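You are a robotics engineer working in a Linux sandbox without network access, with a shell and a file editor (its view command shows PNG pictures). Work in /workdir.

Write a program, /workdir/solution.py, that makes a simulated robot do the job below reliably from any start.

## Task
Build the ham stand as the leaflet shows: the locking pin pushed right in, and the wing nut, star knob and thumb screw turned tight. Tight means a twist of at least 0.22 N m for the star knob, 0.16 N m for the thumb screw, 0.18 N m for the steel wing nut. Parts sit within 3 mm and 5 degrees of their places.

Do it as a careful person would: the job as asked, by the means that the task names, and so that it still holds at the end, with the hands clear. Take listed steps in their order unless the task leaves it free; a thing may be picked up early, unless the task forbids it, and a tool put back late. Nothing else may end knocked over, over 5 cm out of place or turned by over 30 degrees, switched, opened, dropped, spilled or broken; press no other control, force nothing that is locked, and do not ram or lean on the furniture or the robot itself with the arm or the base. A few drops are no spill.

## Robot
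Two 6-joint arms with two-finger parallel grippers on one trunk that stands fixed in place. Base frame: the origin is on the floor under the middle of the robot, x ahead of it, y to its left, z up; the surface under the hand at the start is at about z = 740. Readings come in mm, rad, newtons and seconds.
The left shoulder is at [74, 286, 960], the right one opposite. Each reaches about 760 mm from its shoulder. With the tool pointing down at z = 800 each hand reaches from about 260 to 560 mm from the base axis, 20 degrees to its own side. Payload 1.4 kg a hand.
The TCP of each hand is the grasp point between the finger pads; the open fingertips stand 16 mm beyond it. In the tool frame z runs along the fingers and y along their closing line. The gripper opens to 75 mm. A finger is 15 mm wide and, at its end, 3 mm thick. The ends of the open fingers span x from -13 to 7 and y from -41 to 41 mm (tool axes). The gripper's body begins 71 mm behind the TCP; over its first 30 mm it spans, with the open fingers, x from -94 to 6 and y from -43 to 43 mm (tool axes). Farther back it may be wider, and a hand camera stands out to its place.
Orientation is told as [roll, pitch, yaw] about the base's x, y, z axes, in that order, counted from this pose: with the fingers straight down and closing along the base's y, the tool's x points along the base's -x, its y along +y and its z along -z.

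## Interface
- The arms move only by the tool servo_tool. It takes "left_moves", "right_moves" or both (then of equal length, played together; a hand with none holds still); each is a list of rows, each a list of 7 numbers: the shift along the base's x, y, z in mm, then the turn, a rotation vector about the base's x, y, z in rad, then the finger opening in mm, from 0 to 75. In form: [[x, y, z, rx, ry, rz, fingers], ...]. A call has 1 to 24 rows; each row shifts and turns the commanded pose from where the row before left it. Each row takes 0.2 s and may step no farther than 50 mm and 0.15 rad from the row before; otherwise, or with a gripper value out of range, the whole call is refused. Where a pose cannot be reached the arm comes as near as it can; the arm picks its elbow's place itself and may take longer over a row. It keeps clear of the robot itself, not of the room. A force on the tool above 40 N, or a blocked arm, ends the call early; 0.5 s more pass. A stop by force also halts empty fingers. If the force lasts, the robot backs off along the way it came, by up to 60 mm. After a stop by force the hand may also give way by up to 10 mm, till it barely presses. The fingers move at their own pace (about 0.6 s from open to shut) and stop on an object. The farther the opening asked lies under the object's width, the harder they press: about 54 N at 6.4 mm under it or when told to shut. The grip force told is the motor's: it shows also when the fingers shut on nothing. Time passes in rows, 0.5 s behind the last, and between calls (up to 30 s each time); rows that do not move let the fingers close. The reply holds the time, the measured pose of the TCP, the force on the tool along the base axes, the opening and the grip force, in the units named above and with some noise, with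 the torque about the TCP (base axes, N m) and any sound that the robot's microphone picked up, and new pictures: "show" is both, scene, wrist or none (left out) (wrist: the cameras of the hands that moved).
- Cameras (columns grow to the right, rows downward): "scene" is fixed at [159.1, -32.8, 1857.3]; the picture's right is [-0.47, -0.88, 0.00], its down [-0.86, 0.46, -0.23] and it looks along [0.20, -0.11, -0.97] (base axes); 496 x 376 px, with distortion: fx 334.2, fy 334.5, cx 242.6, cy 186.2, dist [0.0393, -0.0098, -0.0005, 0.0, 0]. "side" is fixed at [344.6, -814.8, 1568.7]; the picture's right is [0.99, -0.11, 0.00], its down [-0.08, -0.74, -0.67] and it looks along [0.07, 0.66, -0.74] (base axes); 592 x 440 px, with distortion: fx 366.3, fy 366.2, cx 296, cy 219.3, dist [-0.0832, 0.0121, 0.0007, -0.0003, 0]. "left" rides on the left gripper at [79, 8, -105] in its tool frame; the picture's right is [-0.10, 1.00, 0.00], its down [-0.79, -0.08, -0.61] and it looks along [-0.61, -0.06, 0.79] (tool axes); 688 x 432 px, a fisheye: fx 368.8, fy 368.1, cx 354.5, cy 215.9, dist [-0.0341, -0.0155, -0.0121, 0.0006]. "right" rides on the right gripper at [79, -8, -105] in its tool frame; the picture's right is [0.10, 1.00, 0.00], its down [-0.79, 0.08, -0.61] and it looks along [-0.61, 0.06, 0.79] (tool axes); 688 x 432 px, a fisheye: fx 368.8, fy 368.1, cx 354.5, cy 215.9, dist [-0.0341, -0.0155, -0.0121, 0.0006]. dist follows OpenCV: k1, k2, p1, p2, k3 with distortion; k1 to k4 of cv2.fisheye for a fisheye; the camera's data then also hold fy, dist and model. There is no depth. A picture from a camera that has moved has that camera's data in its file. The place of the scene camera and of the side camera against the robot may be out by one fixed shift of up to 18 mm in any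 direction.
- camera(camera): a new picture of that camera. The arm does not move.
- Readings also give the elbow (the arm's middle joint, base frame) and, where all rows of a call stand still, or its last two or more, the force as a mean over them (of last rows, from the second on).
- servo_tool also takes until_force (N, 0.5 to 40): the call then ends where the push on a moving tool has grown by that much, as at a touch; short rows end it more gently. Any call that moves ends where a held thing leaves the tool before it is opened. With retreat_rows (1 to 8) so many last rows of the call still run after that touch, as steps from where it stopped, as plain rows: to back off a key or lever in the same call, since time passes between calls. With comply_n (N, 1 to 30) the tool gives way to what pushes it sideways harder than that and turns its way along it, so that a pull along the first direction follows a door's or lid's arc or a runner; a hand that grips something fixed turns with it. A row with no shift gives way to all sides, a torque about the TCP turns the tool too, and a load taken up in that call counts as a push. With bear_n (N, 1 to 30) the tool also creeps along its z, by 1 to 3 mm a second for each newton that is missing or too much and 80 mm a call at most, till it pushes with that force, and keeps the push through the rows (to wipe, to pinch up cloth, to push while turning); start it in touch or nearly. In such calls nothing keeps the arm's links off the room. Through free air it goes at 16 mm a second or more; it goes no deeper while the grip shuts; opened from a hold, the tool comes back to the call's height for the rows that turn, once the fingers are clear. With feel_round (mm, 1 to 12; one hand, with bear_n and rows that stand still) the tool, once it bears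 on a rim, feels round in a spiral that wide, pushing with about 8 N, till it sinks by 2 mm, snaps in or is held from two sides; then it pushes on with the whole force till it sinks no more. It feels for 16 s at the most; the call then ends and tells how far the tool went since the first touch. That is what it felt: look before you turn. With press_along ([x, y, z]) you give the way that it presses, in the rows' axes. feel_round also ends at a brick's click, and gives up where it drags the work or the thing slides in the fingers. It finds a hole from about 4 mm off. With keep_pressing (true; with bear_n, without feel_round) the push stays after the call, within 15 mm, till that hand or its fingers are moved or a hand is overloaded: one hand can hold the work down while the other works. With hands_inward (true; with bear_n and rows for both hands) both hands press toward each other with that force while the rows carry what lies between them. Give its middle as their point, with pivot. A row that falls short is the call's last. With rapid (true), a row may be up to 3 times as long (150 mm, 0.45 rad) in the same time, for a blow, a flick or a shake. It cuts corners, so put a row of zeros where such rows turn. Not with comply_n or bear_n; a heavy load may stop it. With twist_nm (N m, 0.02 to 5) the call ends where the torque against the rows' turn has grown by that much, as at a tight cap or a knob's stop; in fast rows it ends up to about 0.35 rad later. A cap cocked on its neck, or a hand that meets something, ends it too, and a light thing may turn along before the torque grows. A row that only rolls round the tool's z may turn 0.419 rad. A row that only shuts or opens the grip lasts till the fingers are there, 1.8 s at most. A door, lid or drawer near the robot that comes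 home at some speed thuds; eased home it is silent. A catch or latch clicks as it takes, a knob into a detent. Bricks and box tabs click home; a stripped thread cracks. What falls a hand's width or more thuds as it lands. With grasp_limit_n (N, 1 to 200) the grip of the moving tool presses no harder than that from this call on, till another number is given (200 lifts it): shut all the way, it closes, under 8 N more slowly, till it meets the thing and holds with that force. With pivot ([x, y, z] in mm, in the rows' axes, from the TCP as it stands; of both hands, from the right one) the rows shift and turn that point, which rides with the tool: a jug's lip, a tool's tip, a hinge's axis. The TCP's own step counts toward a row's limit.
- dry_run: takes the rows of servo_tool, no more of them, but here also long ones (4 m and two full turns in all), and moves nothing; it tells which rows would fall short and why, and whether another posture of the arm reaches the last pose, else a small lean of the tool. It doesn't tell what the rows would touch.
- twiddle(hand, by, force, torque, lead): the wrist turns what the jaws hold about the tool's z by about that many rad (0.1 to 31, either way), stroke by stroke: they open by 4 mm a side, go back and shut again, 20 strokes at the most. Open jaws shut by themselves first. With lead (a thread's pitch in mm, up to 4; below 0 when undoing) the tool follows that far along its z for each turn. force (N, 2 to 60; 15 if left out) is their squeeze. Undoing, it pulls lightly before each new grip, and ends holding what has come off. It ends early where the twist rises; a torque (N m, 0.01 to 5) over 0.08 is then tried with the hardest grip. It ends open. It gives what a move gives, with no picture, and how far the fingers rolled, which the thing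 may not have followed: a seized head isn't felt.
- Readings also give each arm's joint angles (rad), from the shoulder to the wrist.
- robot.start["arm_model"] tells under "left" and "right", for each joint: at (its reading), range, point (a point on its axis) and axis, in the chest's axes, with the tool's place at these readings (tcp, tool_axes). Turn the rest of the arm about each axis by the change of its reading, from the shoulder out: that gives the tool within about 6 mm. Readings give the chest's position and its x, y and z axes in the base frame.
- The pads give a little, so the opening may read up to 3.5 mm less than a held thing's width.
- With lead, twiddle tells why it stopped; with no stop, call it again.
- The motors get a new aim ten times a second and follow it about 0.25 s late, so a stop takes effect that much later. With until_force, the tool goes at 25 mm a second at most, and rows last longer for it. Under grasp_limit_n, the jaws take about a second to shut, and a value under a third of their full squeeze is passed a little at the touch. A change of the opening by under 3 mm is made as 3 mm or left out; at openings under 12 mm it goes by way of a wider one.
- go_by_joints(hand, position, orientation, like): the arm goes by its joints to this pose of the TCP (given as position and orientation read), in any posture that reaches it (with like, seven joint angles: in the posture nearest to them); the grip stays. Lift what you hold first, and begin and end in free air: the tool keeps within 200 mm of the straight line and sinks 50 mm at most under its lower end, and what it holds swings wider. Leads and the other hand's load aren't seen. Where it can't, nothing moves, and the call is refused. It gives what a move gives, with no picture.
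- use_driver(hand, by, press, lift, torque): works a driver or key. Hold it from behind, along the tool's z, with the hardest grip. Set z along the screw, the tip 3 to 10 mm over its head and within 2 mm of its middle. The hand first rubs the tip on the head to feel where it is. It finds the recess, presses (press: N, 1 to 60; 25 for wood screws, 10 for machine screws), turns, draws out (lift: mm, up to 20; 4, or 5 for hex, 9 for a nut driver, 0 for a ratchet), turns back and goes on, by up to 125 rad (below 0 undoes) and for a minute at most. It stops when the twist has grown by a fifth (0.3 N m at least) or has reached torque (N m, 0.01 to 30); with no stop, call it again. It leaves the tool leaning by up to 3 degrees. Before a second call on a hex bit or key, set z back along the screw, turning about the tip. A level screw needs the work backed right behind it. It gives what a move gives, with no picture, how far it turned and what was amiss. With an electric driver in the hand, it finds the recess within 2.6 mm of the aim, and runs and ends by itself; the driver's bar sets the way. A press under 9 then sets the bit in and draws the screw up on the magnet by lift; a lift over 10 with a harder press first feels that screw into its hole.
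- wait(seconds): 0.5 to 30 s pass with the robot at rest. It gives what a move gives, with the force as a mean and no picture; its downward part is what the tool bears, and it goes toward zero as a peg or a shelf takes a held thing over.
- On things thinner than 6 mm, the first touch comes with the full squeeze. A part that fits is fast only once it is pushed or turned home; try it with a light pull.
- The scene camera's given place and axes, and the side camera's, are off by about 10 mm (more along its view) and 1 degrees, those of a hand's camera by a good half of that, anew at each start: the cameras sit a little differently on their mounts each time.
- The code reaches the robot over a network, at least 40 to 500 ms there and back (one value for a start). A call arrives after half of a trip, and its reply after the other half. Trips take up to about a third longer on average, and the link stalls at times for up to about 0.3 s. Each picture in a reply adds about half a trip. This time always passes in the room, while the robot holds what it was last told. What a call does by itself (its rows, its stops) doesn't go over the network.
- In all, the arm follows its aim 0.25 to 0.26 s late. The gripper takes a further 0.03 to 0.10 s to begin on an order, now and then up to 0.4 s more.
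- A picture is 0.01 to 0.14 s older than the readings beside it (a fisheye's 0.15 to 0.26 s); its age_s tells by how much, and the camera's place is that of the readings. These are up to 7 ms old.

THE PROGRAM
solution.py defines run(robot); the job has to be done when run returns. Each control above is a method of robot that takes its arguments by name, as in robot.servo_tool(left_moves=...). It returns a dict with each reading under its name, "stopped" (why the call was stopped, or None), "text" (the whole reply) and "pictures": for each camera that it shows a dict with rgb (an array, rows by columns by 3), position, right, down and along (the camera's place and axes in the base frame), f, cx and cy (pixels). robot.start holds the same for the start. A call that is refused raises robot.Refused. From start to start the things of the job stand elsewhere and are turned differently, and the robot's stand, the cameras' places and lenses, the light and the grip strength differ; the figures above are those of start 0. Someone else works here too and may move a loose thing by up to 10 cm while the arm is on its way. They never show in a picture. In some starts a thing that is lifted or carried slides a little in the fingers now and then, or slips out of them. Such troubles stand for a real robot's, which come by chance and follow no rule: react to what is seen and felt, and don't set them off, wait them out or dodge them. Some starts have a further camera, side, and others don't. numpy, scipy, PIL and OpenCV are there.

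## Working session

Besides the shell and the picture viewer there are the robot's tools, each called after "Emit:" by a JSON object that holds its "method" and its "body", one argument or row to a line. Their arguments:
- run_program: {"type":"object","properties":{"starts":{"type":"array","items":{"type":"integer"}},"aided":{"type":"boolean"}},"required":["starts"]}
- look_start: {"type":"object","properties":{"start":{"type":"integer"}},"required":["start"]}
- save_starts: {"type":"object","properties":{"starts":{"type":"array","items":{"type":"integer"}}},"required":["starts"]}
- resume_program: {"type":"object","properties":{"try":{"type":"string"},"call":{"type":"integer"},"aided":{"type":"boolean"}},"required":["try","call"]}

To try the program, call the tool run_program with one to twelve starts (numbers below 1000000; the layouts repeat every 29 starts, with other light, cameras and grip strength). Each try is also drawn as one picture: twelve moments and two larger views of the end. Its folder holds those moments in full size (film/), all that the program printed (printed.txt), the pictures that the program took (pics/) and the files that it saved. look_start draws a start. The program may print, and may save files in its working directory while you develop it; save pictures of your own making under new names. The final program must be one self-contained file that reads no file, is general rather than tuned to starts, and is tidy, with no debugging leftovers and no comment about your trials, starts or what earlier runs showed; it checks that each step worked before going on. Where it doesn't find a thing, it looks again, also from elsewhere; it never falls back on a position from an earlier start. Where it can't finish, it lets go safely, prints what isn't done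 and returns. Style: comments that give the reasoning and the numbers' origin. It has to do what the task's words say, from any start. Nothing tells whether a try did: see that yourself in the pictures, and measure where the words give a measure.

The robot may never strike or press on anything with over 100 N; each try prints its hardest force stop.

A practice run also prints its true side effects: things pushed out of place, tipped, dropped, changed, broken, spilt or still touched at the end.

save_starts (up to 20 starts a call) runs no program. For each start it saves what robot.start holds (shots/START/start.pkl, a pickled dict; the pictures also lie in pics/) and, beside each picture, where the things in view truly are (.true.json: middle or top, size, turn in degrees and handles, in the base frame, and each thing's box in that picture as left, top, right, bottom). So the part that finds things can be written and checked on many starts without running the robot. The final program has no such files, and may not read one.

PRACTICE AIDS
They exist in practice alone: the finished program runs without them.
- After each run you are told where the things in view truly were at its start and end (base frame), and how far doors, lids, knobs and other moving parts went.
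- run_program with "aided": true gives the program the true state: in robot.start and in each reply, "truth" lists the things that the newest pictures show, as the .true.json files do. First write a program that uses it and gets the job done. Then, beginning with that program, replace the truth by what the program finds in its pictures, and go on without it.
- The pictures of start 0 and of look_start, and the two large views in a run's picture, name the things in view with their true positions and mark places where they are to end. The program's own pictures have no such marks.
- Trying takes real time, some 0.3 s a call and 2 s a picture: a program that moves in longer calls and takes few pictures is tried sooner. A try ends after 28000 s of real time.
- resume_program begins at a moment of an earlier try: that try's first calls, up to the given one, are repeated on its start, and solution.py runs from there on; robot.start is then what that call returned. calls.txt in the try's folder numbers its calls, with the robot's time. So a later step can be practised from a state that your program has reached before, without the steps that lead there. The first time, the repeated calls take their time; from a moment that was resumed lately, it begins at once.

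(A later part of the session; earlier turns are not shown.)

```bash
cd /workdir; cat src/g_search.py
```

```text
# ------------------------------------------------------------------ finding things

def ramp(values, low, high):
    return ((values - low) / (high - low)).clip(0, 1)


class Shot:
    """A picture with the state of the arm that took it, kept for searching."""

    def __init__(self, arm, view):
        self.arm, self.view, self.state = arm, view, (arm.motors, arm.slack)
        hand = inv(arm.camera.local)
        self.screens = [(fingers(round(2 * arm.opening) / 2), hand, 1.5), (PALM, hand, 1.5)]
        self.clear = ~(self.cover(*self.screens[0][:2]) | self.cover(*self.screens[1][:2]))
        self.camera = arm.camera.pose

    @contextlib.contextmanager
    def revisit(self):
        """Thinks of the arm as it stood for this picture."""
        arm = self.arm
        now, (arm.motors, arm.slack) = (arm.motors, arm.slack), self.state
        arm.shake()
        yield
        arm.motors, arm.slack = now
        arm.shake()

    def cover(self, model, seen):
        """The pixels that a model covers, with a rim of 3 px."""
        mask = np.zeros(self.view.rgb.shape[:2], np.uint8)
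        for solid in model.solids:
            ends = solid.points[[edge[:2] for edge in solid.edges]]
            points = apply(seen, np.linspace(ends[:, 0], ends[:, 1], 9).reshape(-1, 3))
            points = points[points[:, 2] > 5]
            if len(points):
                cv2.fillConvexPoly(mask, cv2.convexHull(self.view.project(points).astype(np.int32)), 1)
        return cv2.dilate(mask, np.ones((7, 7), np.uint8)) > 0

    def at(self, image, points):
        """Values of an image at a grid of points of the room, and whether each is in view."""
        pixels = self.view.project(apply(inv(self.camera), points))
        return sample(image, pixels), self.view.inside(pixels) & (sample(self.clear.astype(np.uint8), pixels) > 0)

    def colours(self, green):
        """How wooden, steely and dark each pixel is against the table's green.

        Red over green exceeds the table's by 0.15 on steel and 0.45 on wood;
        green over blue by 0.4 on wood; the knob is a third as bright.
        """
        light, red, yellow = np.moveaxis(self.view.channels - green, 2, 0)
        wood = ramp(red, 0.15, 0.3) * ramp(yellow, 0.05, 0.2)
        dark = ramp(-light, 0.6, 0.95) * (1 - wood)
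        return {"wood": wood, "dark": dark, "steel": ramp(red, 0.04, 0.11) * (1 - wood) * (1 - dark)}


def level_grid(low, high, cell, height):
    x, y = np.meshgrid(np.arange(low[0], high[0], cell), np.arange(low[1], high[1], cell), indexing="ij")
    return np.dstack([x, y, np.full(x.shape, height)])


class Finder:
    """Searches the table for things by colour and shape, and confirms them by their edges."""

    # Inward swing, reach, pitch and inward turn of the hand for a round of pictures. Together
    # they show each spot of the table at least twice; 1000 mm up the hand passes over everything.
    ROUND = [(60, 300, 0, -70), (45, 250, 10, -35), (25, 380, 10, 10), (-15, 350, 10, 105),
             (0, 300, 10, -20), (-15, 350, 0, -70)]

    def __init__(self, bench):
        self.bench, self.green = bench, {}

    def station(self, arm, swing, reach, pitch, turn, height=1000):
        yaw = -arm.side * swing * DEG
        place = (60 + reach * np.cos(yaw), 300 * arm.side + reach * np.sin(yaw), height)
        return arm.solve(tool_pose(place, yaw, pitch * DEG) @ yawed(arm.side * turn * DEG))[0]

    def park(self, arm):
        goal = self.station(arm, -22, 220, 10, 0, 1020)
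        if abs(arm.joints - goal).max() > 0.1:
            self.bench.travel(arm, goal)

    def round(self):
        shots = []
        for arm in self.bench.arms:
            self.park(self.bench.other(arm))
            for station in self.ROUND:
                with contextlib.suppress(Trouble):
                    self.bench.travel(arm, self.station(arm, *station), 0)  # shut fingers hide the least
                    shots.append(Shot(arm, arm.look()))
        return shots

    def calibrate(self):
        """Finds the board and learns the arms' errors from it; gives the pictures."""
        bench, shots = self.bench, self.round()
        self.find_table(shots)
        self.find_board(shots)
        for arm in bench.arms[::-1]:
            self.park(bench.other(arm))
            for _ in range(5):
                with contextlib.suppress(Trouble):
                    bench.travel(arm, self.telling_view(arm))
                    view = arm.look()
                    bench.observe(arm, view, bench.things[BOARD])
                    shots.append(Shot(arm, view))
        for shot in shots:
            with shot.revisit():
                shot.camera = shot.arm.camera.pose
        self.find_table(shots)
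        return shots

    def survey(self, shots):
        self.find_leaflet(shots)
        for kind in (HOLDER, ARM, POST, PIN, RING, REST, KNOB, SCREW, NUT):
            self.find(kind, shots)
        self.bench.floor = TABLE - 1  # a fingertip may graze it

    def find_table(self, shots):
        """The table's colour in each camera, and where that colour ends."""
        grid = level_grid((100, -900), (1100, 900), 8, TABLE)
        votes = np.zeros(grid.shape[:2])
        for arm in self.bench.arms:
            seen = [(shot, *shot.at(shot.view.channels, grid)) for shot in shots if shot.arm is arm]
            # Nothing else there has so little red in it as the table.
            middle = (abs(grid[..., :2] - (450, 0)) < (250, 450)).all(axis=-1)
            colours = np.vstack([values[ok & middle] for _, values, ok in seen])
            self.green[arm] = np.median(colours[colours[:, 1] < np.percentile(colours[:, 1], 60)], axis=0)
            for shot, values, ok in seen:
                votes += ok * np.where(abs(values - self.green[arm])[..., 1:].max(axis=-1) < 0.07, 1, -1)
        rows, columns = np.nonzero(cv2.erode((votes > 0).astype(np.uint8), np.ones((5, 5), np.uint8)))
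        self.bench.area = np.percentile(grid[rows, columns, :2], [0.2, 99.8], axis=0) + [[-16], [16]]

    def find_leaflet(self, shots):
        """It stands on a patch of table that no picture shows, facing the robot; green shows before and beside it."""
        grid, board = level_grid((100, -900), (1100, 900), 8, TABLE), self.bench.things[BOARD]
        free = np.zeros(grid.shape[:2])
        for shot in shots:
            values, ok = shot.at(shot.view.channels, grid)
            free = np.maximum(free, ok & (abs(values - self.green[shot.arm])[..., 1:].max(axis=-1) < 0.07))
        free[BOARD.model.distance(apply(inv(board.pose), grid + 10 * Z)) < 8] = 0.5
        found = []
        for yaw in np.arange(-135, -45, 2) * DEG:
            x, y, _ = np.moveaxis(apply(yawed(-yaw), level_grid((-320, -320), (321, 321), 8, 0)), -1, 0)
            inside = (abs(x) < 206) & (y > 4) & (y < 190)
            before, beside = (abs(x) < 210) & (abs(y + 12) < 10), (abs(abs(x) - 225) < 12) & (abs(y - 40) < 50)
            scores = cv2.filter2D(free, -1, sum(sign * part / part.sum() for sign, part in ((-2, inside), (1, before), (1, beside))))
            found.append((scores.max(), yawed(yaw, grid.reshape(-1, 3)[scores.argmax()])))
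        score, where = max(found, key=lambda entry: entry[0])
        if score > 1:  # of 2
            self.bench.add(LEAFLET).lay(where, 8, 0.03)

    def find_board(self, shots):
        bench = self.bench
        guess = self.candidates(BOARD, shots)[0][1]
        shots = sorted(shots, key=lambda shot: -self.share(shot, BOARD, guess))
        # Before they are calibrated, the cameras are up to 20 mm and some degrees off.
        ends = [self.weigh(BOARD, guess @ turn, shots, [10, 10, 8, 0.03, 0.03, 0.04]) for turn in BOARD.alike]
        board = bench.add(BOARD)
        bench.table.blur([15, 15, 0, 0, 0, 0.04], guess)
        board.lay(max(ends, key=lambda end: end[0])[1], 0.1, 0.0005)
        count = 0
        for shot in shots:
            if self.share(shot, BOARD, board.pose) > 0.3:
                with shot.revisit():
                    count += bench.observe(shot.arm, shot.view, board, 0.5, shot.screens)
        if count < 3:
            raise Trouble("the board is not found")

    def telling_view(self, arm):
        """Link angles that show the board and at which the arm's pose is least sure."""
        bench, board = self.bench, self.bench.things[BOARD]
        joints = bench.rng.uniform([-0.4, -0.8, 0.7, -0.6, 0.6, -1.8], [1.1, 1.0, 2.4, 1.4, 2.5, 1.8], (3000, 6))
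        tools = forward(arm.side, joints)[0]
        seen = apply(inv(tools @ arm.camera.local), board.middle[None])[:, 0]
        # The middle of the picture's free half lies 16 degrees above its centre.
        good = (unit(seen) @ (0, -0.28, 0.96) > 0.95) & (seen[:, 2] < 480) & (tools[:, 0, 3] < 520)
        joints = joints[good & (arm.solve(tools)[1] > 0.08)][:60]
        joints = joints[bench.clearance(arm, joints, arm.opening) > 20]
        if not len(joints):
            raise Trouble("no view of the board")
        doubts = []
        for angles in joints:
            slopes = arm.features(angles, np.sign(arm.joints - angles))[:, :-6]
            doubt = slopes @ bench.belief.covariance[arm.slot, arm.slot][:-6, :-6] @ slopes.T
            lever = np.diag([1, 1, 1, 150, 150, 150]) @ jacobian(arm.side, angles)
            doubts.append(np.trace(lever @ doubt @ lever.T))
        return joints[np.argmax(doubts)]

    def viewpoints(self, arm, points, used=(), rise=55 * DEG, ignore=(), room=25):
        """(cost, link angles) of the best place for a camera to see some points from, if there is one.

        It is near, about rise above level, and far in angle from the camera places already used.
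        """
        bench, rng, count, middle = self.bench, self.bench.rng, 3000, np.mean(points, axis=0)
        high, around = rng.normal(rise, 0.3, count).clip(0.1, 1.5), rng.uniform(0, 2 * np.pi, count)
        ways = np.column_stack([np.cos(high) * np.cos(around), np.cos(high) * np.sin(around), np.sin(high)])
        least = 130 + 1.2 * np.linalg.norm(points - middle, axis=1).max()
        distance = least + rng.exponential(60, count)
        right = unit(np.cross(ways, rng.normal(size=(count, 3))))
        cameras = np.tile(np.eye(4), (count, 1, 1))
        # The part of the picture that the fingers leave free lies 17 degrees above its centre.
        cameras[:, :3, :3] = np.stack([right, np.cross(right, ways), -ways], axis=-1) @ rot(-17 * DEG * X)
        cameras[:, :3, 3] = middle + ways * distance[:, None]
        joints, reach = arm.solve(cameras @ inv(arm.camera.local))
        costs = (distance - least) / 60 + 2 * abs(high - rise) + 0.05 / reach.clip(0.01) + 0.3 * abs(joints - arm.joints).max(axis=1)
        for place in used:
            costs += 4 * (ways @ unit(place - middle)).clip(0) ** 4
        order = [k for k in np.argsort(costs) if reach[k] > 0.08][:250]
        other = bench.other(arm)
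        screens = [(thing.model, thing.pose) for thing in bench.things.values() if thing not in ignore]
        screens.append((hand_body(round(other.opening)), other.pose))
        links, best = LINK_SHARES @ forward(other.side, other.joints)[1], (np.inf, None)
        for k, gap in zip(order, bench.clearance(arm, joints[order], 0) if order else ()):
            if gap > room and costs[k] < best[0]:
                eye = cameras[k, :3, 3]
                hidden = np.any([model.hides(apply(inv(where), eye), apply(inv(where), points)) for model, where in screens], axis=0)
                behind = (cdist(np.linspace(eye, middle, 12), links) < LINK_RADII).any()
                best = min(best, (costs[k] + 8 * max(hidden.mean(), behind), joints[k]), key=lambda entry: entry[0])
        return best

    def close_looks(self, points, count, ignore=(), rise=50 * DEG):
        """Pictures of some points from near by, each from another side."""
        bench, shots = self.bench, []
        for _ in range(count + 2):
            used = [shot.camera[:3, 3] for shot in shots]
            options = [(*self.viewpoints(arm, points, used, rise, ignore), arm) for arm in bench.arms if not arm.held]
            _, joints, arm = min(options, key=lambda option: option[0])
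            with contextlib.suppress(Trouble):
                if joints is not None:
                    self.park(bench.other(arm))
                    bench.travel(arm, joints, 0)
                    view = arm.look()
                    bench.scan(arm, view, ())
                    shots.append(Shot(arm, view))
            if len(shots) == count:
                break
        return shots

    def locate(self, kind):
        thing = self.bench.things[kind]
        shots = self.close_looks(apply(thing.pose, kind.skin), 2, (thing,))
        reach = kind.model.radius + 20
        if not self.find(kind, shots, thing.middle[:2] + [[-reach], [reach]]):
            raise Trouble(f"the {kind.name} is not found")
        if kind is POST:  # its cross hole shows only from low down
            foot = kind.skin[kind.skin[:, 2] < 40]
            shots += self.close_looks(apply(thing.pose, foot), 1, (thing,), 20 * DEG)
        evidence = np.zeros(len(kind.alike))
        for shot in shots:
            with shot.revisit():
                self.bench.observe(shot.arm, shot.view, thing)
                evidence += [self.bench.fit(shot.arm, shot.view, thing, turn=turn).evidence for turn in kind.alike]
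        print('alike', evidence.round(1))
        if evidence.argmax():
            thing.lay(thing.pose @ kind.alike[evidence.argmax()], 2, 2 / kind.model.radius)

    def share(self, shot, kind, where):
        return shot.at(shot.view.channels, apply(where, kind.skin)[None])[1].mean()

    def candidates(self, kind, shots, area=None):
        """Poses at which the thing's colour fills its cross-sections and ends at their rims, best first."""
        images = []
        for shot in shots:  # what is explained by a known thing says nothing
            colours = shot.colours(self.green[shot.arm])
            known = np.zeros(shot.clear.shape, np.float32)
            for other in self.bench.things.values():
                if other.kind is not kind:
                    covered = shot.cover(other.model, inv(shot.camera) @ other.pose)
                    known = np.maximum(known, covered * (1 if other.kind is LEAFLET else colours[other.kind.colour]))
            images.append(np.dstack([colours[kind.colour], 1 - known]).astype(np.float32))
        low, high = self.bench.area if area is None else np.clip(area, *self.bench.area)
        cell = float(np.clip(kind.model.radius / 18, 2.5, 8))
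        pad = int((kind.model.radius + 30) / cell)
        yaws = np.linspace(0, 2 * np.pi, int(np.clip(kind.model.radius / 2, 24, 72)), endpoint=False)
        rng, found = np.random.default_rng(0), []
        for rest in kind.rests + kind.perches:
            rest = shifted(rest, -apply(rest, kind.model.middle) * (1, 1, 0))
            levels = []
            for height in np.percentile(apply(rest, kind.skin)[:, 2], [15, 50, 85]) - 1:
                grid, total, weight = level_grid(low, high, cell, height), 0.02, 0.3
                for shot, image in zip(shots, images):
                    values, ok = shot.at(image, grid)
                    trust = ok * values[..., 1] * 300 ** 2 / ((grid - shot.camera[:3, 3]) ** 2).sum(axis=-1)
                    total, weight = total + trust * values[..., 0], weight + trust
                local = level_grid((-pad * cell,) * 2, (pad * cell,) * 2, cell, height)
                inside = kind.model.gap(apply(inv(rest), local)) < 1.5
                away = cv2.distanceTransform((~inside).astype(np.uint8), cv2.DIST_L2, 3) * cell
                rim = (away > cell) & (away < 8 + 2 * cell)
                levels.append((np.pad((total / weight) ** 1.5, 2 * pad, constant_values=0.2).astype(np.float32),
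                               [rng.permutation(local[part])[:70] for part in (inside, rim)]))
            # Only spots with much of the colour about them are worth all the turns.
            size = 2 * int(0.4 * kind.model.radius / cell) + 3
            dense = cv2.blur(sum(level for level, _ in levels), (size, size))[2 * pad:-2 * pad, 2 * pad:-2 * pad]
            dense -= 0.7 * cv2.blur(dense, (3 * size, 3 * size))
            i, j = np.unravel_index(np.argsort(-dense, axis=None)[:2500], dense.shape)
            scores = np.zeros((len(yaws), len(i)))
            for score, yaw in zip(scores, yaws):
                for level, parts in levels:
                    for sign, points in zip((1, -1), parts):
                        steps = np.round(apply(yawed(yaw), points)[:, :2] / cell).astype(int) + 2 * pad
                        cells = (i * level.shape[1] + j)[:, None] + steps @ (level.shape[1], 1)
                        score += sign * level.ravel()[cells].mean(axis=1) / len(levels)
            for _ in range(3):
                k, n = np.unravel_index(scores.argmax(), scores.shape)
                found.append((scores[k, n], yawed(yaws[k], grid[i[n], j[n]] * (1, 1, 0)) @ rest))
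                near = np.hypot(i - i[n], j - j[n]) * cell < 0.3 * kind.model.radius + 8
                for turn in kind.same:
                    twin = found[-1][1] @ turn @ inv(rest)
                    if twin[2, 2] > 0.9:
                        scores[np.outer(abs(wrap(yaws - heading(twin[:3, 0]))) < 0.7, near)] = -1
        return sorted((entry for entry in found if self.vacant(kind, entry[1])), key=lambda entry: -entry[0])

    def vacant(self, kind, where):
        """Whether a pose leaves the known things their room."""
        skin = apply(where, kind.skin)
        return all((other.model.gap(apply(inv(other.pose), skin)) < -3).mean() < 0.1
                   for other in self.bench.things.values() if other.kind is not kind)

    def weigh(self, kind, where, shots, sigma=None):
        """Fits a guess in the three best pictures; gives the evidence and the mean of the fitted poses."""
        middle = apply(where, kind.model.middle)
        shots = sorted(shots, key=lambda shot: -self.share(shot, kind, where) / norm(shot.camera[:3, 3] - middle))[:3]
        size = max(kind.model.radius / 70, 1)
        root = adjoint(inv(where) @ pose(middle)) * (sigma or [3 * size, 3 * size, 1.5, 0.012, 0.012, 0.12 / size])
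        fits = []
        for shot in shots:
            back = inv(shot.camera)
            screens = shot.screens + [(other.model, back @ other.pose, -0.3)
                                      for other in self.bench.things.values() if other.kind is not kind]
            fits.append(Fit(shot.view, kind.model, back @ where, root @ root.T, screens))
        weights = np.array([max(fit.evidence, 0) + 1e-3 for fit in fits])
        moved = where @ from_twist(weights @ [fit.twist for fit in fits] / weights.sum())
        turn = rotvec(moved[:3, :3] @ where[:3, :3].T)[2]
        where = shifted(turned(where, middle, turn * Z), (apply(moved, kind.model.middle) - middle) * (1, 1, 0))
        return sum(fit.evidence for fit in fits) / max(sum(fit.count for fit in fits), 10), where

    def find(self, kind, shots, area=None):
        """Looks for a thing in some pictures and, if it is there, believes so."""
        guesses = self.candidates(kind, shots, area)
        best, answer, self.log = 0.1, None, []
        for score, guess in guesses[:5]:
            if score > max(0.7 * guesses[0][0], 0.1):
                for turn in kind.alike:
                    evidence, where = self.weigh(kind, guess @ turn, shots)
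                    self.log.append((kind, score, evidence, where))
                    if evidence + score > best:
                        best, answer = evidence + score, where
        if answer is not None:
            self.bench.add(kind).lay(answer, 3, min(4 / kind.model.radius, 0.15))
        return answer is not None
```

```bash
cd /workdir; cat src/h_plans.py src/i_hands.py src/j_fitting.py src/k_threads.py
```

```text
# ------------------------------------------------------------------ choosing grasps

BACK = pose((0, 0, -40))  # the open hand comes and goes along its fingers, from this far
LIFT = 45 * Z             # enough to draw the ring and the screw out of the holder


class Grasp:
    """The tool's pose in a part's frame, the width that it holds and how far it opens to take it."""

    def __init__(self, tool, width, depth, play, skew=0.0, cost=0.0):
        self.tool, self.width, self.depth, self.skew, self.cost = tool, width, depth, skew, cost
        self.opening = min(round(width + play + 45 * skew), OPEN)


@functools.lru_cache(maxsize=None)
def grasps(kind, skew=0.0):
    """All ways to hold a part. Skewed ones only serve to fetch a part that lies badly."""
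    out = []
    for middle, axis, width in kind.pinches:
        across = unit(np.cross(axis, np.cross(X if abs(axis[2]) > 0.7 else Z, axis)))
        turns = [rot(skew * rot(axis * angle * DEG) @ across) for angle in range(0, 360, 45)]
        # The pads grip near their tips: the part lies 5 to 12 mm beyond the TCP.
        depths = [(5, 16, 0), (9, 16, 0.15), (12, 16 if width > 10 else 8, 0.6)]
        for turn, (depth, play, cost), sign, angle in itertools.product(
                turns if skew else turns[:1], depths, (1, -1), np.arange(0, 360, 7.5)):
            along = rot(axis * angle * DEG) @ across
            axes = turn @ np.column_stack([np.cross(sign * axis, along), sign * axis, along])
            grasp = Grasp(pose(middle - depth * axes[:, 2], axes), width, depth, play, skew,
                          cost + norm(middle - kind.model.middle) / 50 + 4 * skew)
            wide = hand_balls(grasp.opening)
            balls = np.vstack([wide, wide + (0, 0, -20, 0), wide if skew else hand_balls(round(width + 3))])
            if (kind.model.gap(apply(grasp.tool, balls[:, :3])) - balls[:, 3]).min() > 0:
                out.append(grasp)
    return out


@functools.lru_cache(maxsize=None)
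def pokes():
    """All ways to set the shut fingertips on the end of the pin's head. The straighter, the stiffer the arm."""
    out = []
    for axes in Rotation.random(3000, 0).as_matrix():
        tool = pose((0, -25.7, 0) - axes @ (2, 0, 16), axes)
        points = apply(tool, hand_balls(0)[:, :3])
        beyond = points[(abs(points[:, [0, 2]]) < 11).all(axis=1), 1].max() + 25.7
        if axes[2, 2] < 0 and beyond < 6:
            out.append(Grasp(shifted(tool, -beyond * Y), 0, 16, 0, cost=2 * (1 - axes[1, 2])))
    return out


class Planner:
    """Weighs grasps by how well the arms reach them and how free the hand stays."""

    def __init__(self, bench):
        self.bench, self.rng = bench, bench.rng

    def costs(self, arm, thing, tools, openings, shift):
        """The cost of holding a thing at each tool pose, of moving it by shift and of coming or leaving empty.

        openings has two columns: the fingers open, and shut on the thing.
        """
        joints, room = arm.solve(np.array([tools, tools @ BACK, shifted(tools, shift)]))
        room = room.min(axis=0)
        gaps, ignore = np.where(room > 0.04, np.inf, 0), (thing, self.bench.other(arm))
        for stage, shut in ((0, 0), (1, 0), (2, 1), (0, 1)):
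            for opening in np.unique(openings[:, shut]):
                index = np.flatnonzero((openings[:, shut] == opening) & (gaps > 0.9))
                if len(index):
                    gaps[index] = np.minimum(gaps[index], self.bench.clearance(arm, joints[stage, index], opening, ignore))
        return np.where(gaps > 0.9, 0.1 / room.clip(0.04) + 1.5 / gaps.clip(0.9), np.inf)

    def table(self, arm, thing, holds, poses, shift, allowed=True):
        """Costs for each pose of the thing (rows) and each of some grasps (columns)."""
        tools, openings = np.array([grasp.tool for grasp in holds]), np.array([(grasp.opening, grasp.width) for grasp in holds])
        out = np.full((len(poses), len(holds)), np.inf)
        rows, columns = np.nonzero(np.broadcast_to(allowed, out.shape))
        for first in range(0, len(rows), 3000):
            i, j = rows[first:first + 3000], columns[first:first + 3000]
            out[i, j] = self.costs(arm, thing, np.array(poses)[i] @ tools[j], openings[j], shift)
        return out

    def spots(self, thing):
        """Free places on the table, in all safe ways of lying, in random order."""
        bench, kind = self.bench, thing.kind
        for _ in range(20000):
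            rest = kind.stands[self.rng.integers(len(kind.stands))]
            place = self.rng.uniform((bench.area[0, 0] + 30, -480, 0), (600, 450, 0))
            where = yawed(self.rng.uniform(0, 2 * np.pi), place) @ shifted(rest, -apply(rest, kind.model.middle) * (1, 1, 0))
            skin = apply(where, kind.skin)
            if (skin[:, :2] > bench.area[0] + 20).all() and (skin[:, :2] < bench.area[1] - 20).all() and all(
                    other.model.distance(apply(inv(other.pose), skin)).min() > 25
                    for other in bench.things.values() if other is not thing):
                yield where

    def draw(self, costs):
        """A random index, the likelier the cheaper."""
        return np.argmin(costs - self.rng.gumbel(size=len(costs)) * 0.7)

    def meeting(self, thing, giver, given, taken):
        """The cost and the thing's pose of a hand-over between two grasps."""
        bench, taker = self.bench, self.bench.other(giver)
        for one, two in ((given, taken), (taken, given)):
            balls = hand_balls(one.opening)
            balls = np.vstack([balls, balls + (0, 0, -20, 0)])
            if (hand_body(two.opening).gap(apply(inv(two.tool) @ one.tool, balls[:, :3])) - balls[:, 3]).min() < 6:
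                return np.inf, None
        poses = np.tile(np.eye(4), (400, 1, 1))
        poses[:, :3, :3] = Rotation.random(400, self.rng).as_matrix()
        poses[:, :3, 3] = self.rng.uniform((300, -120, 860), (500, 120, 1050), (400, 3))
        ends = [(giver, given), (taker, taken)]
        room = np.min([arm.solve(poses @ grasp.tool @ back)[1] for arm, grasp in ends for back in (np.eye(4), BACK)], axis=0)
        for k in np.argsort(-room)[:4]:
            if room[k] > 0.15:
                joints = {arm: arm.solve(poses[k] @ grasp.tool @ np.array([np.eye(4), BACK]))[0] for arm, grasp in ends}
                if all(bench.clearance(arm, joints[arm], grasp.opening, (thing, bench.other(arm)), (thing.kind, inv(grasp.tool))).min() > 25
                       and bench.clearance(arm, joints[arm], grasp.opening, (thing,), others=joints[bench.other(arm)][0]).min() > 3
                       for arm, grasp in ends):
                    return 0.2 / room[k], poses[k]
        return np.inf, None

    def choose(self, thing, ends):
        """The next leg toward a goal, where ends holds each arm's cost of each grasp there.

        Gives the hand and the grasp to take the thing with, the pose to bring it to
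        if that grasp does not do for the goal, and the other hand's grasp if it takes over there.
        """
        arms, holds = self.bench.arms, grasps(thing.kind)
        ends = {arm: ends[arm] + [grasp.cost for grasp in holds] for arm in arms}
        legs = [(np.inf,)]
        for skew in (0.0, 12 * DEG, 24 * DEG, 36 * DEG):
            firsts = grasps(thing.kind, skew) if skew else holds
            starts = {arm: self.table(arm, thing, firsts, [thing.pose], LIFT)[0] for arm in arms}
            for arm in () if skew else arms:
                total = starts[arm] + ends[arm]
                legs.append((total.min(), arm, holds[total.argmin()], None, None))
            starts = {arm: costs + [grasp.cost for grasp in firsts] for arm, costs in starts.items() if costs.min() < np.inf}
            for count, spot in enumerate(itertools.islice(self.spots(thing), 300 if starts else 0)):
                # A second grip costs 3; the longer the search, the less it asks.
                if min(leg[0] for leg in legs) < 4 + count / 25:
                    break
                for arm, costs in starts.items():
                    taker = self.bench.other(arm)
                    if not skew and ends[taker].min() < np.inf:
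                        i, j = self.draw(costs), self.draw(ends[taker])
                        cost, where = self.meeting(thing, arm, holds[i], holds[j])
                        legs.append((3.5 + (costs[i] + cost + ends[taker][j]) / 2, arm, holds[i], where, holds[j]))
                    if skew and spot[2, :3] @ thing.pose[2, :3] < 0.99:
                        continue  # a skewed grip is too loose to turn the part over
                    total = costs + self.table(arm, thing, firsts, [spot], LIFT, costs < np.inf)[0]
                    if total.min() < np.inf:
                        rest = min((ends[hand] + self.table(hand, thing, holds, [spot], LIFT, ends[hand] < np.inf)[0]).min()
                                   for hand in arms)
                        # If no grip leads on from there, the part is at least brought within good reach.
                        rest = min(rest, 22 + norm(spot[:2, 3] - (330, 0)) / 100)
                        legs.append((3 + (total.min() + rest) / 2, arm, firsts[total.argmin()], spot, None))
            if starts:
                break
        best = min(legs, key=lambda leg: leg[0])
        if best[0] == np.inf:
            raise Trouble(f"no hand can take the {thing.kind.name}")
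        self.cost = best[0]
        return best[1:]


# ------------------------------------------------------------------ taking and putting

class Hands:
    """Takes, carries and sets down parts, looking before each step."""

    def __init__(self, finder):
        self.finder, self.bench = finder, finder.bench
        self.planner = Planner(self.bench)

    def go(self, arm, tool, opening=None):
        joints, room = arm.solve(tool)
        if room < 0.01:
            raise Trouble(f"the {arm.name} arm does not reach")
        self.bench.travel(arm, joints, opening)

    def watch(self, arm, *things):
        """Looks at what the hand holds and at some more things; tells whether these were in their places."""
        view = arm.look()
        if arm.held:
            self.check_grip(arm, view)
        return self.bench.scan(arm, view, things)

    def check_grip(self, arm, view):
        """A held part may have slid or swung between the pads, or be gone."""
        thing, pads = arm.held, arm.pose @ pose(8 * Z)
        if arm.opening < arm.grip.width - 4 or arm.opening < 0.3:
            arm.held = None
            thing.put(self.bench.table, thing.pose, np.full(6, 1.0))
            raise Trouble(f"the {thing.kind.name} has left the hand")
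        for spread in (1, 5):
            thing.blur(spread * np.array([0.8, 0.03, 0.8, 0.004, 0.04, 0.004]), pads)
            if self.bench.observe(arm, view, thing):
                return

    def close_on(self, arm, thing, grasp):
        self.go(arm, thing.pose @ grasp.tool @ BACK, grasp.opening)
        for back, within in ((16, 2), (0, 1)):
            if not self.watch(arm, thing):
                raise Trouble(f"the {thing.kind.name} is not where it was")
            arm.settle(thing.pose @ grasp.tool @ pose(-back * Z), within, grasp.depth * Z)
        arm.clasp(0)
        arm.grip = grasp
        if not -4 < arm.opening - grasp.width < 2.5 + 30 * grasp.skew:
            raise Trouble(f"the grip on the {thing.kind.name} is {arm.opening} mm wide")

    def take(self, arm, thing, grasp):
        self.close_on(arm, thing, grasp)
        # The pads centre the part and square it to themselves.
        sigma = np.array([1, 0.3, 1, 0.02, 0.04, 0.02]) + grasp.skew * np.array([3, 3, 3, 0.5, 0.5, 0.5])
        thing.put(arm, arm.pose @ inv(grasp.tool), sigma, arm.pose @ pose(grasp.depth * Z))
        arm.held = thing
        arm.friction.blur(20)
        giver = self.bench.other(arm)
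        if giver.held is thing:
            self.let_go(giver)
            self.finder.park(giver)
        else:
            arm.follow(arm.line(shifted(arm.pose, LIFT), 6))
        self.watch(arm)

    def let_go(self, arm):
        """Opens the hand at ease and draws it back along its fingers."""
        arm.relax()
        arm.clasp(arm.grip.opening)
        arm.held = None
        arm.friction.blur(20)
        arm.follow(arm.line(arm.pose @ BACK, 5))

    def set_down(self, arm, spot):
        thing, table = arm.held, self.bench.table
        local = inv(table.pose) @ spot

        def tool(height):
            return shifted(table.pose @ local, height * Z) @ inv(thing.local)
        self.go(arm, tool(LIFT[2]))
        self.watch(arm, *self.landmarks(arm))
        arm.settle(tool(8), 1.5)
        arm.follow(arm.line(tool(-3), 2), free=False)
        thing.lay(table.pose @ local, 3, 4 / thing.model.radius)
        self.let_go(arm)
        self.watch(arm, thing)

    def landmarks(self, arm):
        return [self.bench.things[BOARD]]

    def fetch(self, thing, ends):
        """Gets a thing into a hand with a grasp that does for its goal; gives that hand."""
        for _ in range(4):
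            arm, grasp, where, taken = self.planner.choose(thing, ends)
            self.finder.park(self.bench.other(arm))
            self.take(arm, thing, grasp)
            if where is None:
                return arm
            if taken:
                self.go(arm, where @ inv(thing.local))
                self.watch(arm)
                self.take(self.bench.other(arm), thing, taken)
                return self.bench.other(arm)
            self.set_down(arm, where)
        raise Trouble(f"the {thing.kind.name} does not get into a good grip")


# ------------------------------------------------------------------ fitting

class Joint:
    """Where a part belongs on its host.

    seat is its pose there, out the way out, stroke how far out it first
    meets the host, tip the point of it that does, and leave how far out
    the grip that brought it lets go.
    """

    def __init__(self, kind, host, seat, stroke, out=Z, tip=(0, 0, 0), leave=0):
        self.kind, self.host, self.seat, self.stroke = kind, host, pose(seat), stroke
        self.out, self.tip, self.leave = out, np.array(tip), leave


JOINTS = [Joint(REST, BOARD, (-150, 0, 24), 18, tip=(82, 0, 0)),
          Joint(NUT, BOARD, (-68, 0, 27), 15, leave=6),
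          Joint(POST, BOARD, (150, 0, 24), 40),
          Joint(PIN, BOARD, (150, -34.8, 44.5), 60.3, -Y, tip=(0, 60.3, 0), leave=37),
          Joint(ARM, POST, (0, 0, 150), 19.5),
          Joint(KNOB, POST, (0, 0, 170), 15),
          Joint(RING, ARM, (-80, 0, 20), 19, tip=(0, 0, -19)),
          Joint(SCREW, RING, (0, 0, 48), 38)]


class Fitting:
    """Puts one part onto its host."""

    def __init__(self, hands, joint):
        self.hands, self.finder, self.bench, self.joint = hands, hands.finder, hands.bench, joint
        self.thing, self.host = self.bench.things[joint.kind], self.bench.things[joint.host]
        self.arm, self.helper, self.turn = None, None, np.eye(4)

    @property
    def out(self):
        return self.host.pose[:3, :3] @ self.joint.out

    def place(self, height, turn=None):
        return self.host.pose @ shifted(self.joint.seat, height * self.joint.out) @ (self.turn if turn is None else turn)

    def tool(self, height):
        return self.place(height) @ inv(self.thing.local)

    def offset(self):
        """How far the part's tip is out of its seat, and how far aside."""
        miss = apply(self.thing.pose, self.joint.tip) - apply(self.place(0), self.joint.tip)
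        return miss @ self.out, norm(np.cross(miss, self.out))

    def tables(self):
        """Each arm's costs of fitting the part, for each of its like turns and each grasp."""
        joint, holds, out = self.joint, grasps(self.joint.kind), {}
        lowest = max(joint.leave - 4, 0)  # the part may sit some mm off in the grip
        seats = [self.place(lowest, turn) for turn in joint.kind.same]
        tools = np.array([[self.place(joint.stroke, turn) @ grasp.tool for grasp in holds] for turn in joint.kind.same])
        for arm in self.bench.arms:
            # A camera behind the hole's mouth is of little help.
            facing = unit((tools @ arm.camera.local)[..., :3, 3] - apply(self.place(joint.stroke), joint.tip)) @ self.out
            out[arm] = 5 * ramp(-facing, -0.4, 0) + self.hands.planner.table(
                arm, self.thing, holds, seats, self.out * (joint.stroke + 12 - lowest))
        return out

    def bring(self):
        """Fetches the part and holds it over its place."""
        joint, tables = self.joint, self.tables()
        if min(costs.min() for costs in tables.values()) == np.inf:
            raise Trouble(f"no hand reaches the place of the {joint.kind.name}")
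        self.arm = self.hands.fetch(self.thing, {arm: costs.min(axis=0) for arm, costs in tables.items()})
        self.turn = joint.kind.same[tables[self.arm][:, grasps(joint.kind).index(self.arm.grip)].argmin()]
        self.hands.go(self.arm, self.tool(joint.stroke + 12))

    def call_helper(self):
        """The other hand's camera looks on from the side."""
        helper, skin = self.bench.other(self.arm), self.joint.kind.skin
        points = apply(self.place(self.joint.stroke + 5), skin[np.linalg.norm(skin - self.joint.tip, axis=1) < 30])
        cost, joints = self.finder.viewpoints(helper, points, [self.arm.camera.pose[:3, 3]], 30 * DEG, (self.thing,), 35)
        print('helper cost', cost)
        self.helper = None
        if joints is not None:
            with contextlib.suppress(Trouble):
                self.bench.travel(helper, joints, 0)
                self.helper = helper

    def watch(self):
        self.hands.watch(self.arm, self.host)
        if self.helper:
            self.hands.watch(self.helper, self.host, self.thing)

    def aim(self, gap, within):
        self.arm.settle(self.tool(self.joint.stroke + gap), within, apply(self.thing.local, self.joint.tip), self.out)

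    def advance(self, height, radius):
        self.arm.wiggle(self.tool(height), self.out, radius, apply(self.thing.local, self.joint.tip))

    def enter(self, depth):
        """Gets the part's tip at least so deep onto its host."""
        arm, stroke = self.arm, self.joint.stroke
        for attempt in range(10):
            self.aim(8, 2)
            self.watch()
            self.aim(3, 0.8)
            print('  aimed', np.round(self.offset(), 1))
            # The arm is soft: 6 mm too far press with about 2 N.
            self.advance(stroke - depth - 4, 1.5 + 0.3 * attempt)
            self.watch()
            height, aside = self.offset()
            print('enter', attempt, round(height - stroke, 1), round(aside, 1))
            if height < stroke - depth and aside < 2.5:
                return
            arm.follow(arm.line(self.tool(stroke + 8), 3))
        raise Trouble(f"the {self.joint.kind.name} does not go on")

    def sink(self):
        """Leads the part on to its seat, backing off a little where it catches."""
        caught, lowest = 0, self.joint.leave
        while caught < 5:
            height = self.offset()[0]
            aim = max(height - 12, lowest - 4)
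            if caught:
                self.arm.follow(self.arm.line(self.tool(height + 2), 2), free=False)
            self.advance(aim, 1 + 0.5 * caught)
            if aim < lowest or self.offset()[0] > aim + 4:
                self.watch()
                print('sink', caught, np.round(self.offset(), 1))
                if self.offset()[0] < lowest + 2.2:
                    return
                caught += self.offset()[0] > height - 2
        raise Trouble(f"the {self.joint.kind.name} does not go home")

    def release(self, height=0.0):
        self.arm.relax()
        self.thing.put(self.host, self.place(height), [0.4, 0.4, 0.4, 0.008, 0.008, 0.008])
        self.hands.let_go(self.arm)
        self.watch_free()

    def watch_free(self):
        for arm in filter(None, (self.arm, self.helper)):
            self.hands.watch(arm, self.host, self.thing)


# ------------------------------------------------------------------ threads

class Screwing:
    """Turns a part down its thread, stroke by stroke. Its angle counts from its host's x; it falls as the part tightens."""

    STEP = 5 * DEG

    def __init__(self, fitting):
        self.fitting, self.bench, self.thing = fitting, fitting.bench, fitting.thing
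        kind = self.thing.kind
        # Grips from above or aside on the part's widest level, which leave the open fingers free to go round it.
        self.holds = [grasp for grasp in grasps(kind) if grasp.depth == 5 and grasp.tool[2, 2] < 0.01
                      and abs(apply(grasp.tool, 5 * Z)[2] - kind.pinches[0][0][2]) < 1]
        self.opening = round(2 * np.hypot(*kind.skin.T[:2]).max() + 14)

    def state(self):
        """The part's height and angle."""
        local = inv(self.fitting.place(0, np.eye(4))) @ self.thing.pose
        return local[2, 3], heading(local[:3, 0])

    def tool(self, height, angle, grasp):
        return self.fitting.place(height, yawed(angle)) @ grasp.tool

    def runs(self, arm):
        """For each grip, how far the arm can turn the part from where it is."""
        height, angle = self.state()
        tools, runs = np.array([grasp.tool for grasp in self.holds]), np.zeros(len(self.holds))
        going = np.arange(len(self.holds))
        for turn in np.arange(0, 215 * DEG, self.STEP):
            joints, room = arm.solve(self.fitting.place(height, yawed(angle - turn)) @ tools[going])
            going, joints = going[room > 0.06], joints[room > 0.06]
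            if len(going):
                going = going[self.bench.clearance(arm, joints, self.opening, (self.thing, self.bench.other(arm))) > 2]
            if not len(going):
                break
            runs[going] = turn
        return runs
```

```bash
cd /workdir; cat dev/rec.py dev/build.sh dev/ed.py; echo ------; cat dev/m6.py; echo -----; cat dev/m8.py; echo -----; cat dev/m9.py; echo ----; cat dev/m11.py; echo; cat dev/notes.py; cat dev/show.py
```

```text
# ======================= dev only
class Recorder:
    base=0
    def __init__(s,robot):
        s.robot=robot;s.start=robot.start;s.Refused=robot.Refused;s.log=[('start',{},s.strip(robot.start))];s.truth={};s.take(robot.start);s.t0=time.time();s.spent=0
    def take(s,r):
        for t in r.get('truth',[]): s.truth[t['name']]=t
    def strip(s,r):
        r=dict(r);r['pictures']={k:{**v,'rgb':cv2.imencode('.png',np.asarray(v['rgb']))[1]} for k,v in (r.get('pictures') or {}).items() if k in('left','right')};return r
    def __getattr__(s,name):
        def call(**kw):
            t=time.time();r=getattr(s.robot,name)(**kw);s.spent+=time.time()-t;s.take(r);s.log.append((name,kw,s.strip(r)));s.last=r
            if 'out of reach' in r['text']: print(f'  [{len(s.log)-1}] SHORT',[x[-80:] for x in r['text'].splitlines() if 'out of reach' in x])
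            if r.get('stopped'): print(f'  [{len(s.log)-1}] STOP',r['stopped'][:150])
            return r
        return call
    def save(s):
        pickle.dump(s.log,open('rec.pkl','wb'));pickle.dump(NOTES,open('notes.pkl','wb'));print(f'calls {len(s.log)} pics {sum(l[0]=="camera" for l in s.log)} real {time.time()-s.t0:.0f} robot {s.spent:.0f} clock {s.log[-1][2].get("clock")}')
class EndOfLog(BaseException): pass
class Replay:
    Refused=RuntimeError
    def __init__(s,run):
        s.all=pickle.load(open(glob.glob(f'/workdir/runs/{run}/rec.pkl')[0],'rb'));s.log=s.all[:1];s.truth={};s.start=s.undo(s.all[0][2])
    def undo(s,r):
        for t in r.get('truth',[]): s.truth[t['name']]=t
        r=dict(r);r['pictures']={k:{**v,'rgb':cv2.imdecode(v['rgb'],-1)} for k,v in r['pictures'].items()};return r
    def __getattr__(s,name):
        def call(**kw):
            if len(s.log)>=len(s.all) or s.all[len(s.log)][0]!=name: print('log ends/differs at',len(s.log),name);raise EndOfLog
            s.log.append(s.all[len(s.log)]);s.last=s.undo(s.log[-1][2]);return s.last
        return call
    def save(s): pass
TRUE_NAMES={'board':'stand board','wing nut':'steel wing nut','holder':'pine holder'}
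def versus(B,truth):
    "belief against truth after taking out the common shift and turn"
    P=[(t,truth[TRUE_NAMES.get(t.kind.name,t.kind.name)]) for t in B.things.values() if TRUE_NAMES.get(t.kind.name,t.kind.name) in truth]
    a=np.array([t.middle[0]+1j*t.middle[1] for t,_ in P]);b=np.array([u['centre'][0]+1j*u['centre'][1] for _,u in P]);w=np.array([t.kind is not LEAFLET for t,_ in P])*1.
    for _ in range(8):
        ca,cb=w@a/w.sum(),w@b/w.sum();r=w@((b-cb)*np.conj(a-ca));r/=abs(r)+1e-9;d=(a-ca)*r+cb-b;w=1/(1+abs(d)**2/4)
    return ' | '.join(f"{t.kind.name[-5:]} {e.real:.0f},{e.imag:.0f},{t.middle[2]-u['centre'][2]:.0f} {wrap((heading(t.pose[:3,0])+np.angle(r))/DEG-u['yaw'],{'star knob':60,'upright':180,'leaflet':180}.get(t.kind.name,360)):.0f}" for (t,u),e in zip(P,d))+f' n={len(B.things)}'
NOTES=[]
def spy(B,verbose=True):
    o=Bench.fit;robot=B.left.robot
    def fit(arm,view,thing,screens=None,turn=np.eye(4)):
        f=o(B,arm,view,thing,screens,turn);m=thing.model.middle;d=norm(apply(from_twist(f.twist),m)-m)
        txt=f'{arm.name[0]}{len(robot.log)-1}:{thing.kind.name[-4:]} {f.support:.2f}/{f.count:.0f}/{f.surprise:.0f} d{d:.1f}/{norm(f.twist[3:])/DEG:.1f}'
        NOTES.append((len(robot.log)-1,arm.name,thing.kind.name,f.seen,txt,inv(arm.camera.local),arm.opening))
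        if verbose: print('   ',txt)
        return f
    B.fit=fit
_vi=View.__init__
def _vi2(s,p): _vi(s,p);s.picture=p
View.__init__=_vi2
def save_shots(F,shots,truth):
    for s in shots: s.png={**s.view.picture,'rgb':cv2.imencode('.png',s.view.rgb)[1]}
    dump((F,shots,truth),'shots.pkl')
def load_shots(run,robot=None):
    F,shots,truth=load(glob.glob(f'/workdir/runs/{run}/shots.pkl')[0],robot)
    for s in shots: s.view=View({**s.png,'rgb':cv2.imdecode(s.png['rgb'],-1)})
    return F,shots,truth
def tilt_err(a,b): return np.round(np.r_[(a[:3,3]-b[:3,3]),rotvec(a[:3,:3]@b[:3,:3].T)/DEG],1)
def check(obj,tag):
    robot=obj.bench.left.robot;obj.ckcall=len(robot.log)-1+robot.base;dump(obj,f'ck_{tag}.pkl');print('== ck',tag,'call',obj.ckcall)
def tr(robot,kind):
    t=robot.truth.get(TRUE_NAMES.get(kind.name,kind.name));b=robot.truth['stand board']
    return t and f"{kind.name} in board {apply(inv(yawed(b['yaw']*DEG,(*b['centre'][:2],740))),t['centre']).round(1)} yaw {wrap(t['yaw']-b['yaw'],360):.0f} tilt {t['tilt']} foot {t['foot_top_z']}"
def all_kinds(): return {k.name:k for k in globals().values() if isinstance(k,Kind)}
class _P(pickle.Pickler):
    def persistent_id(s,o):
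        if isinstance(o,Kind): return ('kind',o.name)
        if isinstance(o,Model):
            for k in all_kinds().values():
                if k.model is o: return ('model',k.name)
        if isinstance(o,(Recorder,Replay)): return ('robot',0)
        if isinstance(o,type) and globals().get(o.__name__) is o and o.__module__==Kind.__module__: return ('class',o.__name__)
    def reducer_override(s,o):
        c=type(o)
        if globals().get(c.__name__) is c and c.__module__==Kind.__module__ and not isinstance(o,type):
            return (object.__new__,(c,),{k:v for k,v in o.__dict__.items() if k not in('reply','fit','last','view','shots')})
        return NotImplemented
class _U(pickle.Unpickler):
    def persistent_load(s,p):
        return {'kind':lambda:all_kinds()[p[1]],'model':lambda:all_kinds()[p[1]].model,'robot':lambda:s.robot,'class':lambda:globals()[p[1]]}[p[0]]()
def dump(obj,path):
    with open(path,'wb') as f: _P(f).dump(obj)
def load(path,robot):
    with open(path,'rb') as f:
        u=_U(f);u.robot=robot;return u.load()

import builtins,traceback
_lines=[]
def print(*a,end='\n',**k):
    if 'solution' in globals().get('__file__','') : open('log.txt','a').write(' '.join(map(str,a))+end)
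    else: builtins.print(*a,end=end,**k)
def resume(robot,run,tag):
    F=load(f'/workdir/runs/{run}/ck_{tag}.pkl',robot);robot.base=F.__dict__.get('ckcall',0)
    for a in F.bench.arms: a.__dict__.setdefault('adrift',np.zeros(6,bool))
    return F
def guarded(f):
    def run(robot):
        robot=Recorder(robot)
        try: f(robot)
        except Exception as e: print(' < '.join(f'{t.name}:{t.lineno}' for t in traceback.extract_tb(e.__traceback__)[::-1]),repr(e));builtins.print('EXC',traceback.format_exc().splitlines()[-1][:100])
        finally: robot.save()
    return run
#!/bin/bash
# build.sh main.py : dev build of solution.py
cd /workdir; cat src/*.py dev/tools.py dev/rec.py "$@" > solution.py; python -m py_compile solution.py
def sub(f,a,b):
    f='/workdir/'+f;s=open(f).read();assert s.count(a)==1,(f,a,s.count(a));open(f,'w').write(s.replace(a,b))
------
@guarded
def run(robot):
    B=Bench(robot);F=Finder(B);H=Hands(F)
    F.survey(F.calibrate());print(versus(B,robot.truth));check(H,'survey');spy(B,False)
    for k in (0,1):
        J=JOINTS[k];W=Fitting(H,J);W.bring();W.call_helper();check(W,f'hover{k}')
        if k==1: break
        W.enter(2.5);W.sink();W.release();print('free',tilt_err(W.thing.pose,W.place(0)),tr(robot,J.kind));check(H,f'done{k}')
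-----

@guarded
def run(robot):
    W=resume(robot,'033_start3','end1');B=W.bench;spy(B,False);arm=W.arm;H=W.hands
    S=Screwing(W);S.opening=S.holds[0].opening;th=W.thing
    h,a=S.state();th.put(W.host,W.place(3.0,yawed(a)),[.05,.05,.1,.002,.002,.05])
    def rep(tag):
        r=robot.last;t=robot.truth['steel wing nut']
        print(tag,len(robot.log)-1+robot.base,'F',arm.force,'T',r[arm.name+'_torque'],'lag',np.round((arm.command-arm.motors)*1000),'op',arm.opening,(r['stopped'] or '')[:30],[l for l in r['text'].splitlines() if 'sound' in l or 'hear' in l])
    for n in range(10):
        r=S.runs(arm);k=np.argmax(np.minimum(r,190*DEG)+.5*np.array([-g.tool[2,2] for g in S.holds]));g=S.holds[k]
        H.close_on(arm,th,g);h,a=S.state();print('stroke',n,'run',round(r[k]/DEG),'lean',round(np.arccos(-g.tool[2,2])/DEG),'h',round(h,2),'a',round(a/DEG))
        check(W,f'shut{n}')
        start=arm.pose;c=th.pose[:3,3];t=0;tight=0
        while t<r[k]-.1:
            ts=np.arange(.1,r[k],.1) if n<4 else [t+(.025 if tight else .1)]
            st=arm.follow(arm.through([shifted(turned(start,c,-u*W.out),-u/2/np.pi*W.out) for u in ts]),free=False);t=ts[-1]
            got=(-rotvec(arm.pose[:3,:3]@start[:3,:3].T)@W.out+1)%(2*np.pi)-1
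            if n<4 or t-got>.02 or tight: rep(f'  t {t:.3f} got {got:.3f}')
            tight+=t-got>.03
            if t-got>.25 or tight>40: break
        th.put(W.host,W.place(h-got/2/np.pi,yawed(a-got)),[.05,.05,.1,.002,.002,.1])
        H.let_go(arm)
        if tight: break
    H.watch(arm,W.host,th);print('  after',np.round(S.state()[0],2),round(wrap(S.state()[1]-a+got)/DEG,1),tr(robot,NUT),robot.last['text'][-300:])
    print(robot.truth['steel wing nut']);check(W,'end1')
-----

@guarded
def run(robot):
    H=resume(robot,'038_start3','pin');B=H.bench;spy(B,False);F=H.finder
    J=JOINTS[3];B.things[PIN].blur([1,2,.1,.001,.001,.01])
    W=Fitting(H,J);W.bring();W.call_helper();arm=W.arm;print(W.arm.name,W.helper and W.helper.name,W.arm.grip.tool.round(2));check(W,'hover3')
    W.enter(4);check(W,'in3');W.sink();W.release(W.offset()[0]);check(W,'left3')
    def rep(tag):
        W.thing.blur([.1,3,.1,.003,.003,.003]);B.things[BOARD].blur([.5,2,.01,.0001,.0001,.008]);W.watch_free();print(tag,len(robot.log)-1,np.round(W.offset(),1),tilt_err(W.thing.pose,W.place(0))[3:],arm.force,tr(robot,PIN),robot.truth['stand board']['centre'],robot.truth['stand board']['yaw'])
    rep('left')
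    P=pokes();c=H.planner.table(arm,W.thing,P,[W.place(0,np.eye(4))],W.out*50)[0]+[g.cost for g in P];g=P[c.argmin()];print(c.min(),g.tool.round(2))
    tool=lambda h:W.place(h,np.eye(4))@g.tool
    H.go(arm,tool(52),0);W.watch();arm.settle(tool(44),1,16*Z,W.out)
    for h in (34,24,14,4,-3):
        arm.follow(arm.line(tool(h),2),free=False);print('lag',tilt_err(arm.pose@pose(16*Z),tool(h)@pose(16*Z)),np.round((arm.command-arm.motors)*1000),robot.last['text'][-200:] if 'lick' in robot.last['text'] else '');rep(h)
    check(W,'end3')
----

@guarded
def run(robot):
    W=resume(robot,'051_start3','end3');B=W.bench;spy(B,False);arm=W.arm;b=B.things[BOARD];th=W.thing
    def rep(tag):
        f=arm.force;txt=[l for l in robot.last['text'].splitlines() if 'sound' in l or 'hear' in l or 'click' in l];th.blur([.1,3,.1,.003,.1,.003]);b.blur([.5,2,.01,.0001,.0001,.008]);W.watch_free();print(tag,len(robot.log)-1,np.round(W.offset(),1),np.round(to_twist(inv(W.place(0))@th.pose)[3:]/DEG,1),f,tr(robot,PIN),robot.truth['upright']['centre'],txt)
    th.put(b,W.place(8),[.3,3,.3,.01,.25,.01]);arm.relax();rep('now')
    for F in (0,2,4,6,8,10):
        arm.follow(arm.line(shifted(arm.pose,-6*W.out),1.5),free=False,lead=arm.strain(-F*W.out));rep(f'F{F}')
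    check(W,'a')

import pickle,glob,sys
for r in sorted(glob.glob(f'/workdir/runs/{sys.argv[1]}*/notes.pkl')):
    a,b=(int(sys.argv[2]),int(sys.argv[3])) if len(sys.argv)>2 else (0,1e9)
    print(r[14:-10],' | '.join(n[4] for n in pickle.load(open(r,'rb')) if '0.00/0' not in n[4] and a<=n[0]<=b))
# show.py RUN [kind] call... : overlays of the fits at these calls
from env import *
run=glob.glob(f'/workdir/runs/{sys.argv[1]}*')[0];log=pickle.load(open(run+'/rec.pkl','rb'));N=pickle.load(open(run+'/notes.pkl','rb'));K=all_kinds();out=[]
args=sys.argv[2:];focus=None;cols=3;size=(480,400);pad=25;thin=1
while args and not args[0].isdigit():
    a=args.pop(0)
    if a=='big': cols=2;size=(720,560)
    elif a=='full': focus='full';cols=2;size=(688,432)
    elif a.startswith('pad'): pad=int(a[3:])
    elif a=='raw': thin=10**6
    else: focus=a
for c in map(int,args):
    notes={n[2]:n for n in N if n[0]==c}
    for name,p in log[c][2]['pictures'].items():
        v=View({**p,'rgb':cv2.imdecode(p['rgb'],-1)});items=[]
        for n in notes.values():
            items.append((K[n[2]].model,n[3],[(fingers(round(n[6]*2)/2),n[5],.5)]+[(K[o[2]].model,o[3],-.3) for o in notes.values() if o is not n]))
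        crop=(0,0,688,432) if focus=='full' or not items else None
        for n,it in zip(notes.values(),items):
            if focus and focus in n[2]:
                A=Edges(v,*it,2).pixels
                if len(A): crop=(*np.maximum(A.min(0)-pad,0).astype(int),*np.minimum(A.max(0)+pad,v.size).astype(int))
        out.append(overlay(v,items,crop=crop,size=size,thin=thin,label=f'{c} '+' '.join(n[4].split(':')[1].split(' d')[0] for n in notes.values())))
sheet(out,min(cols,len(out)))
```

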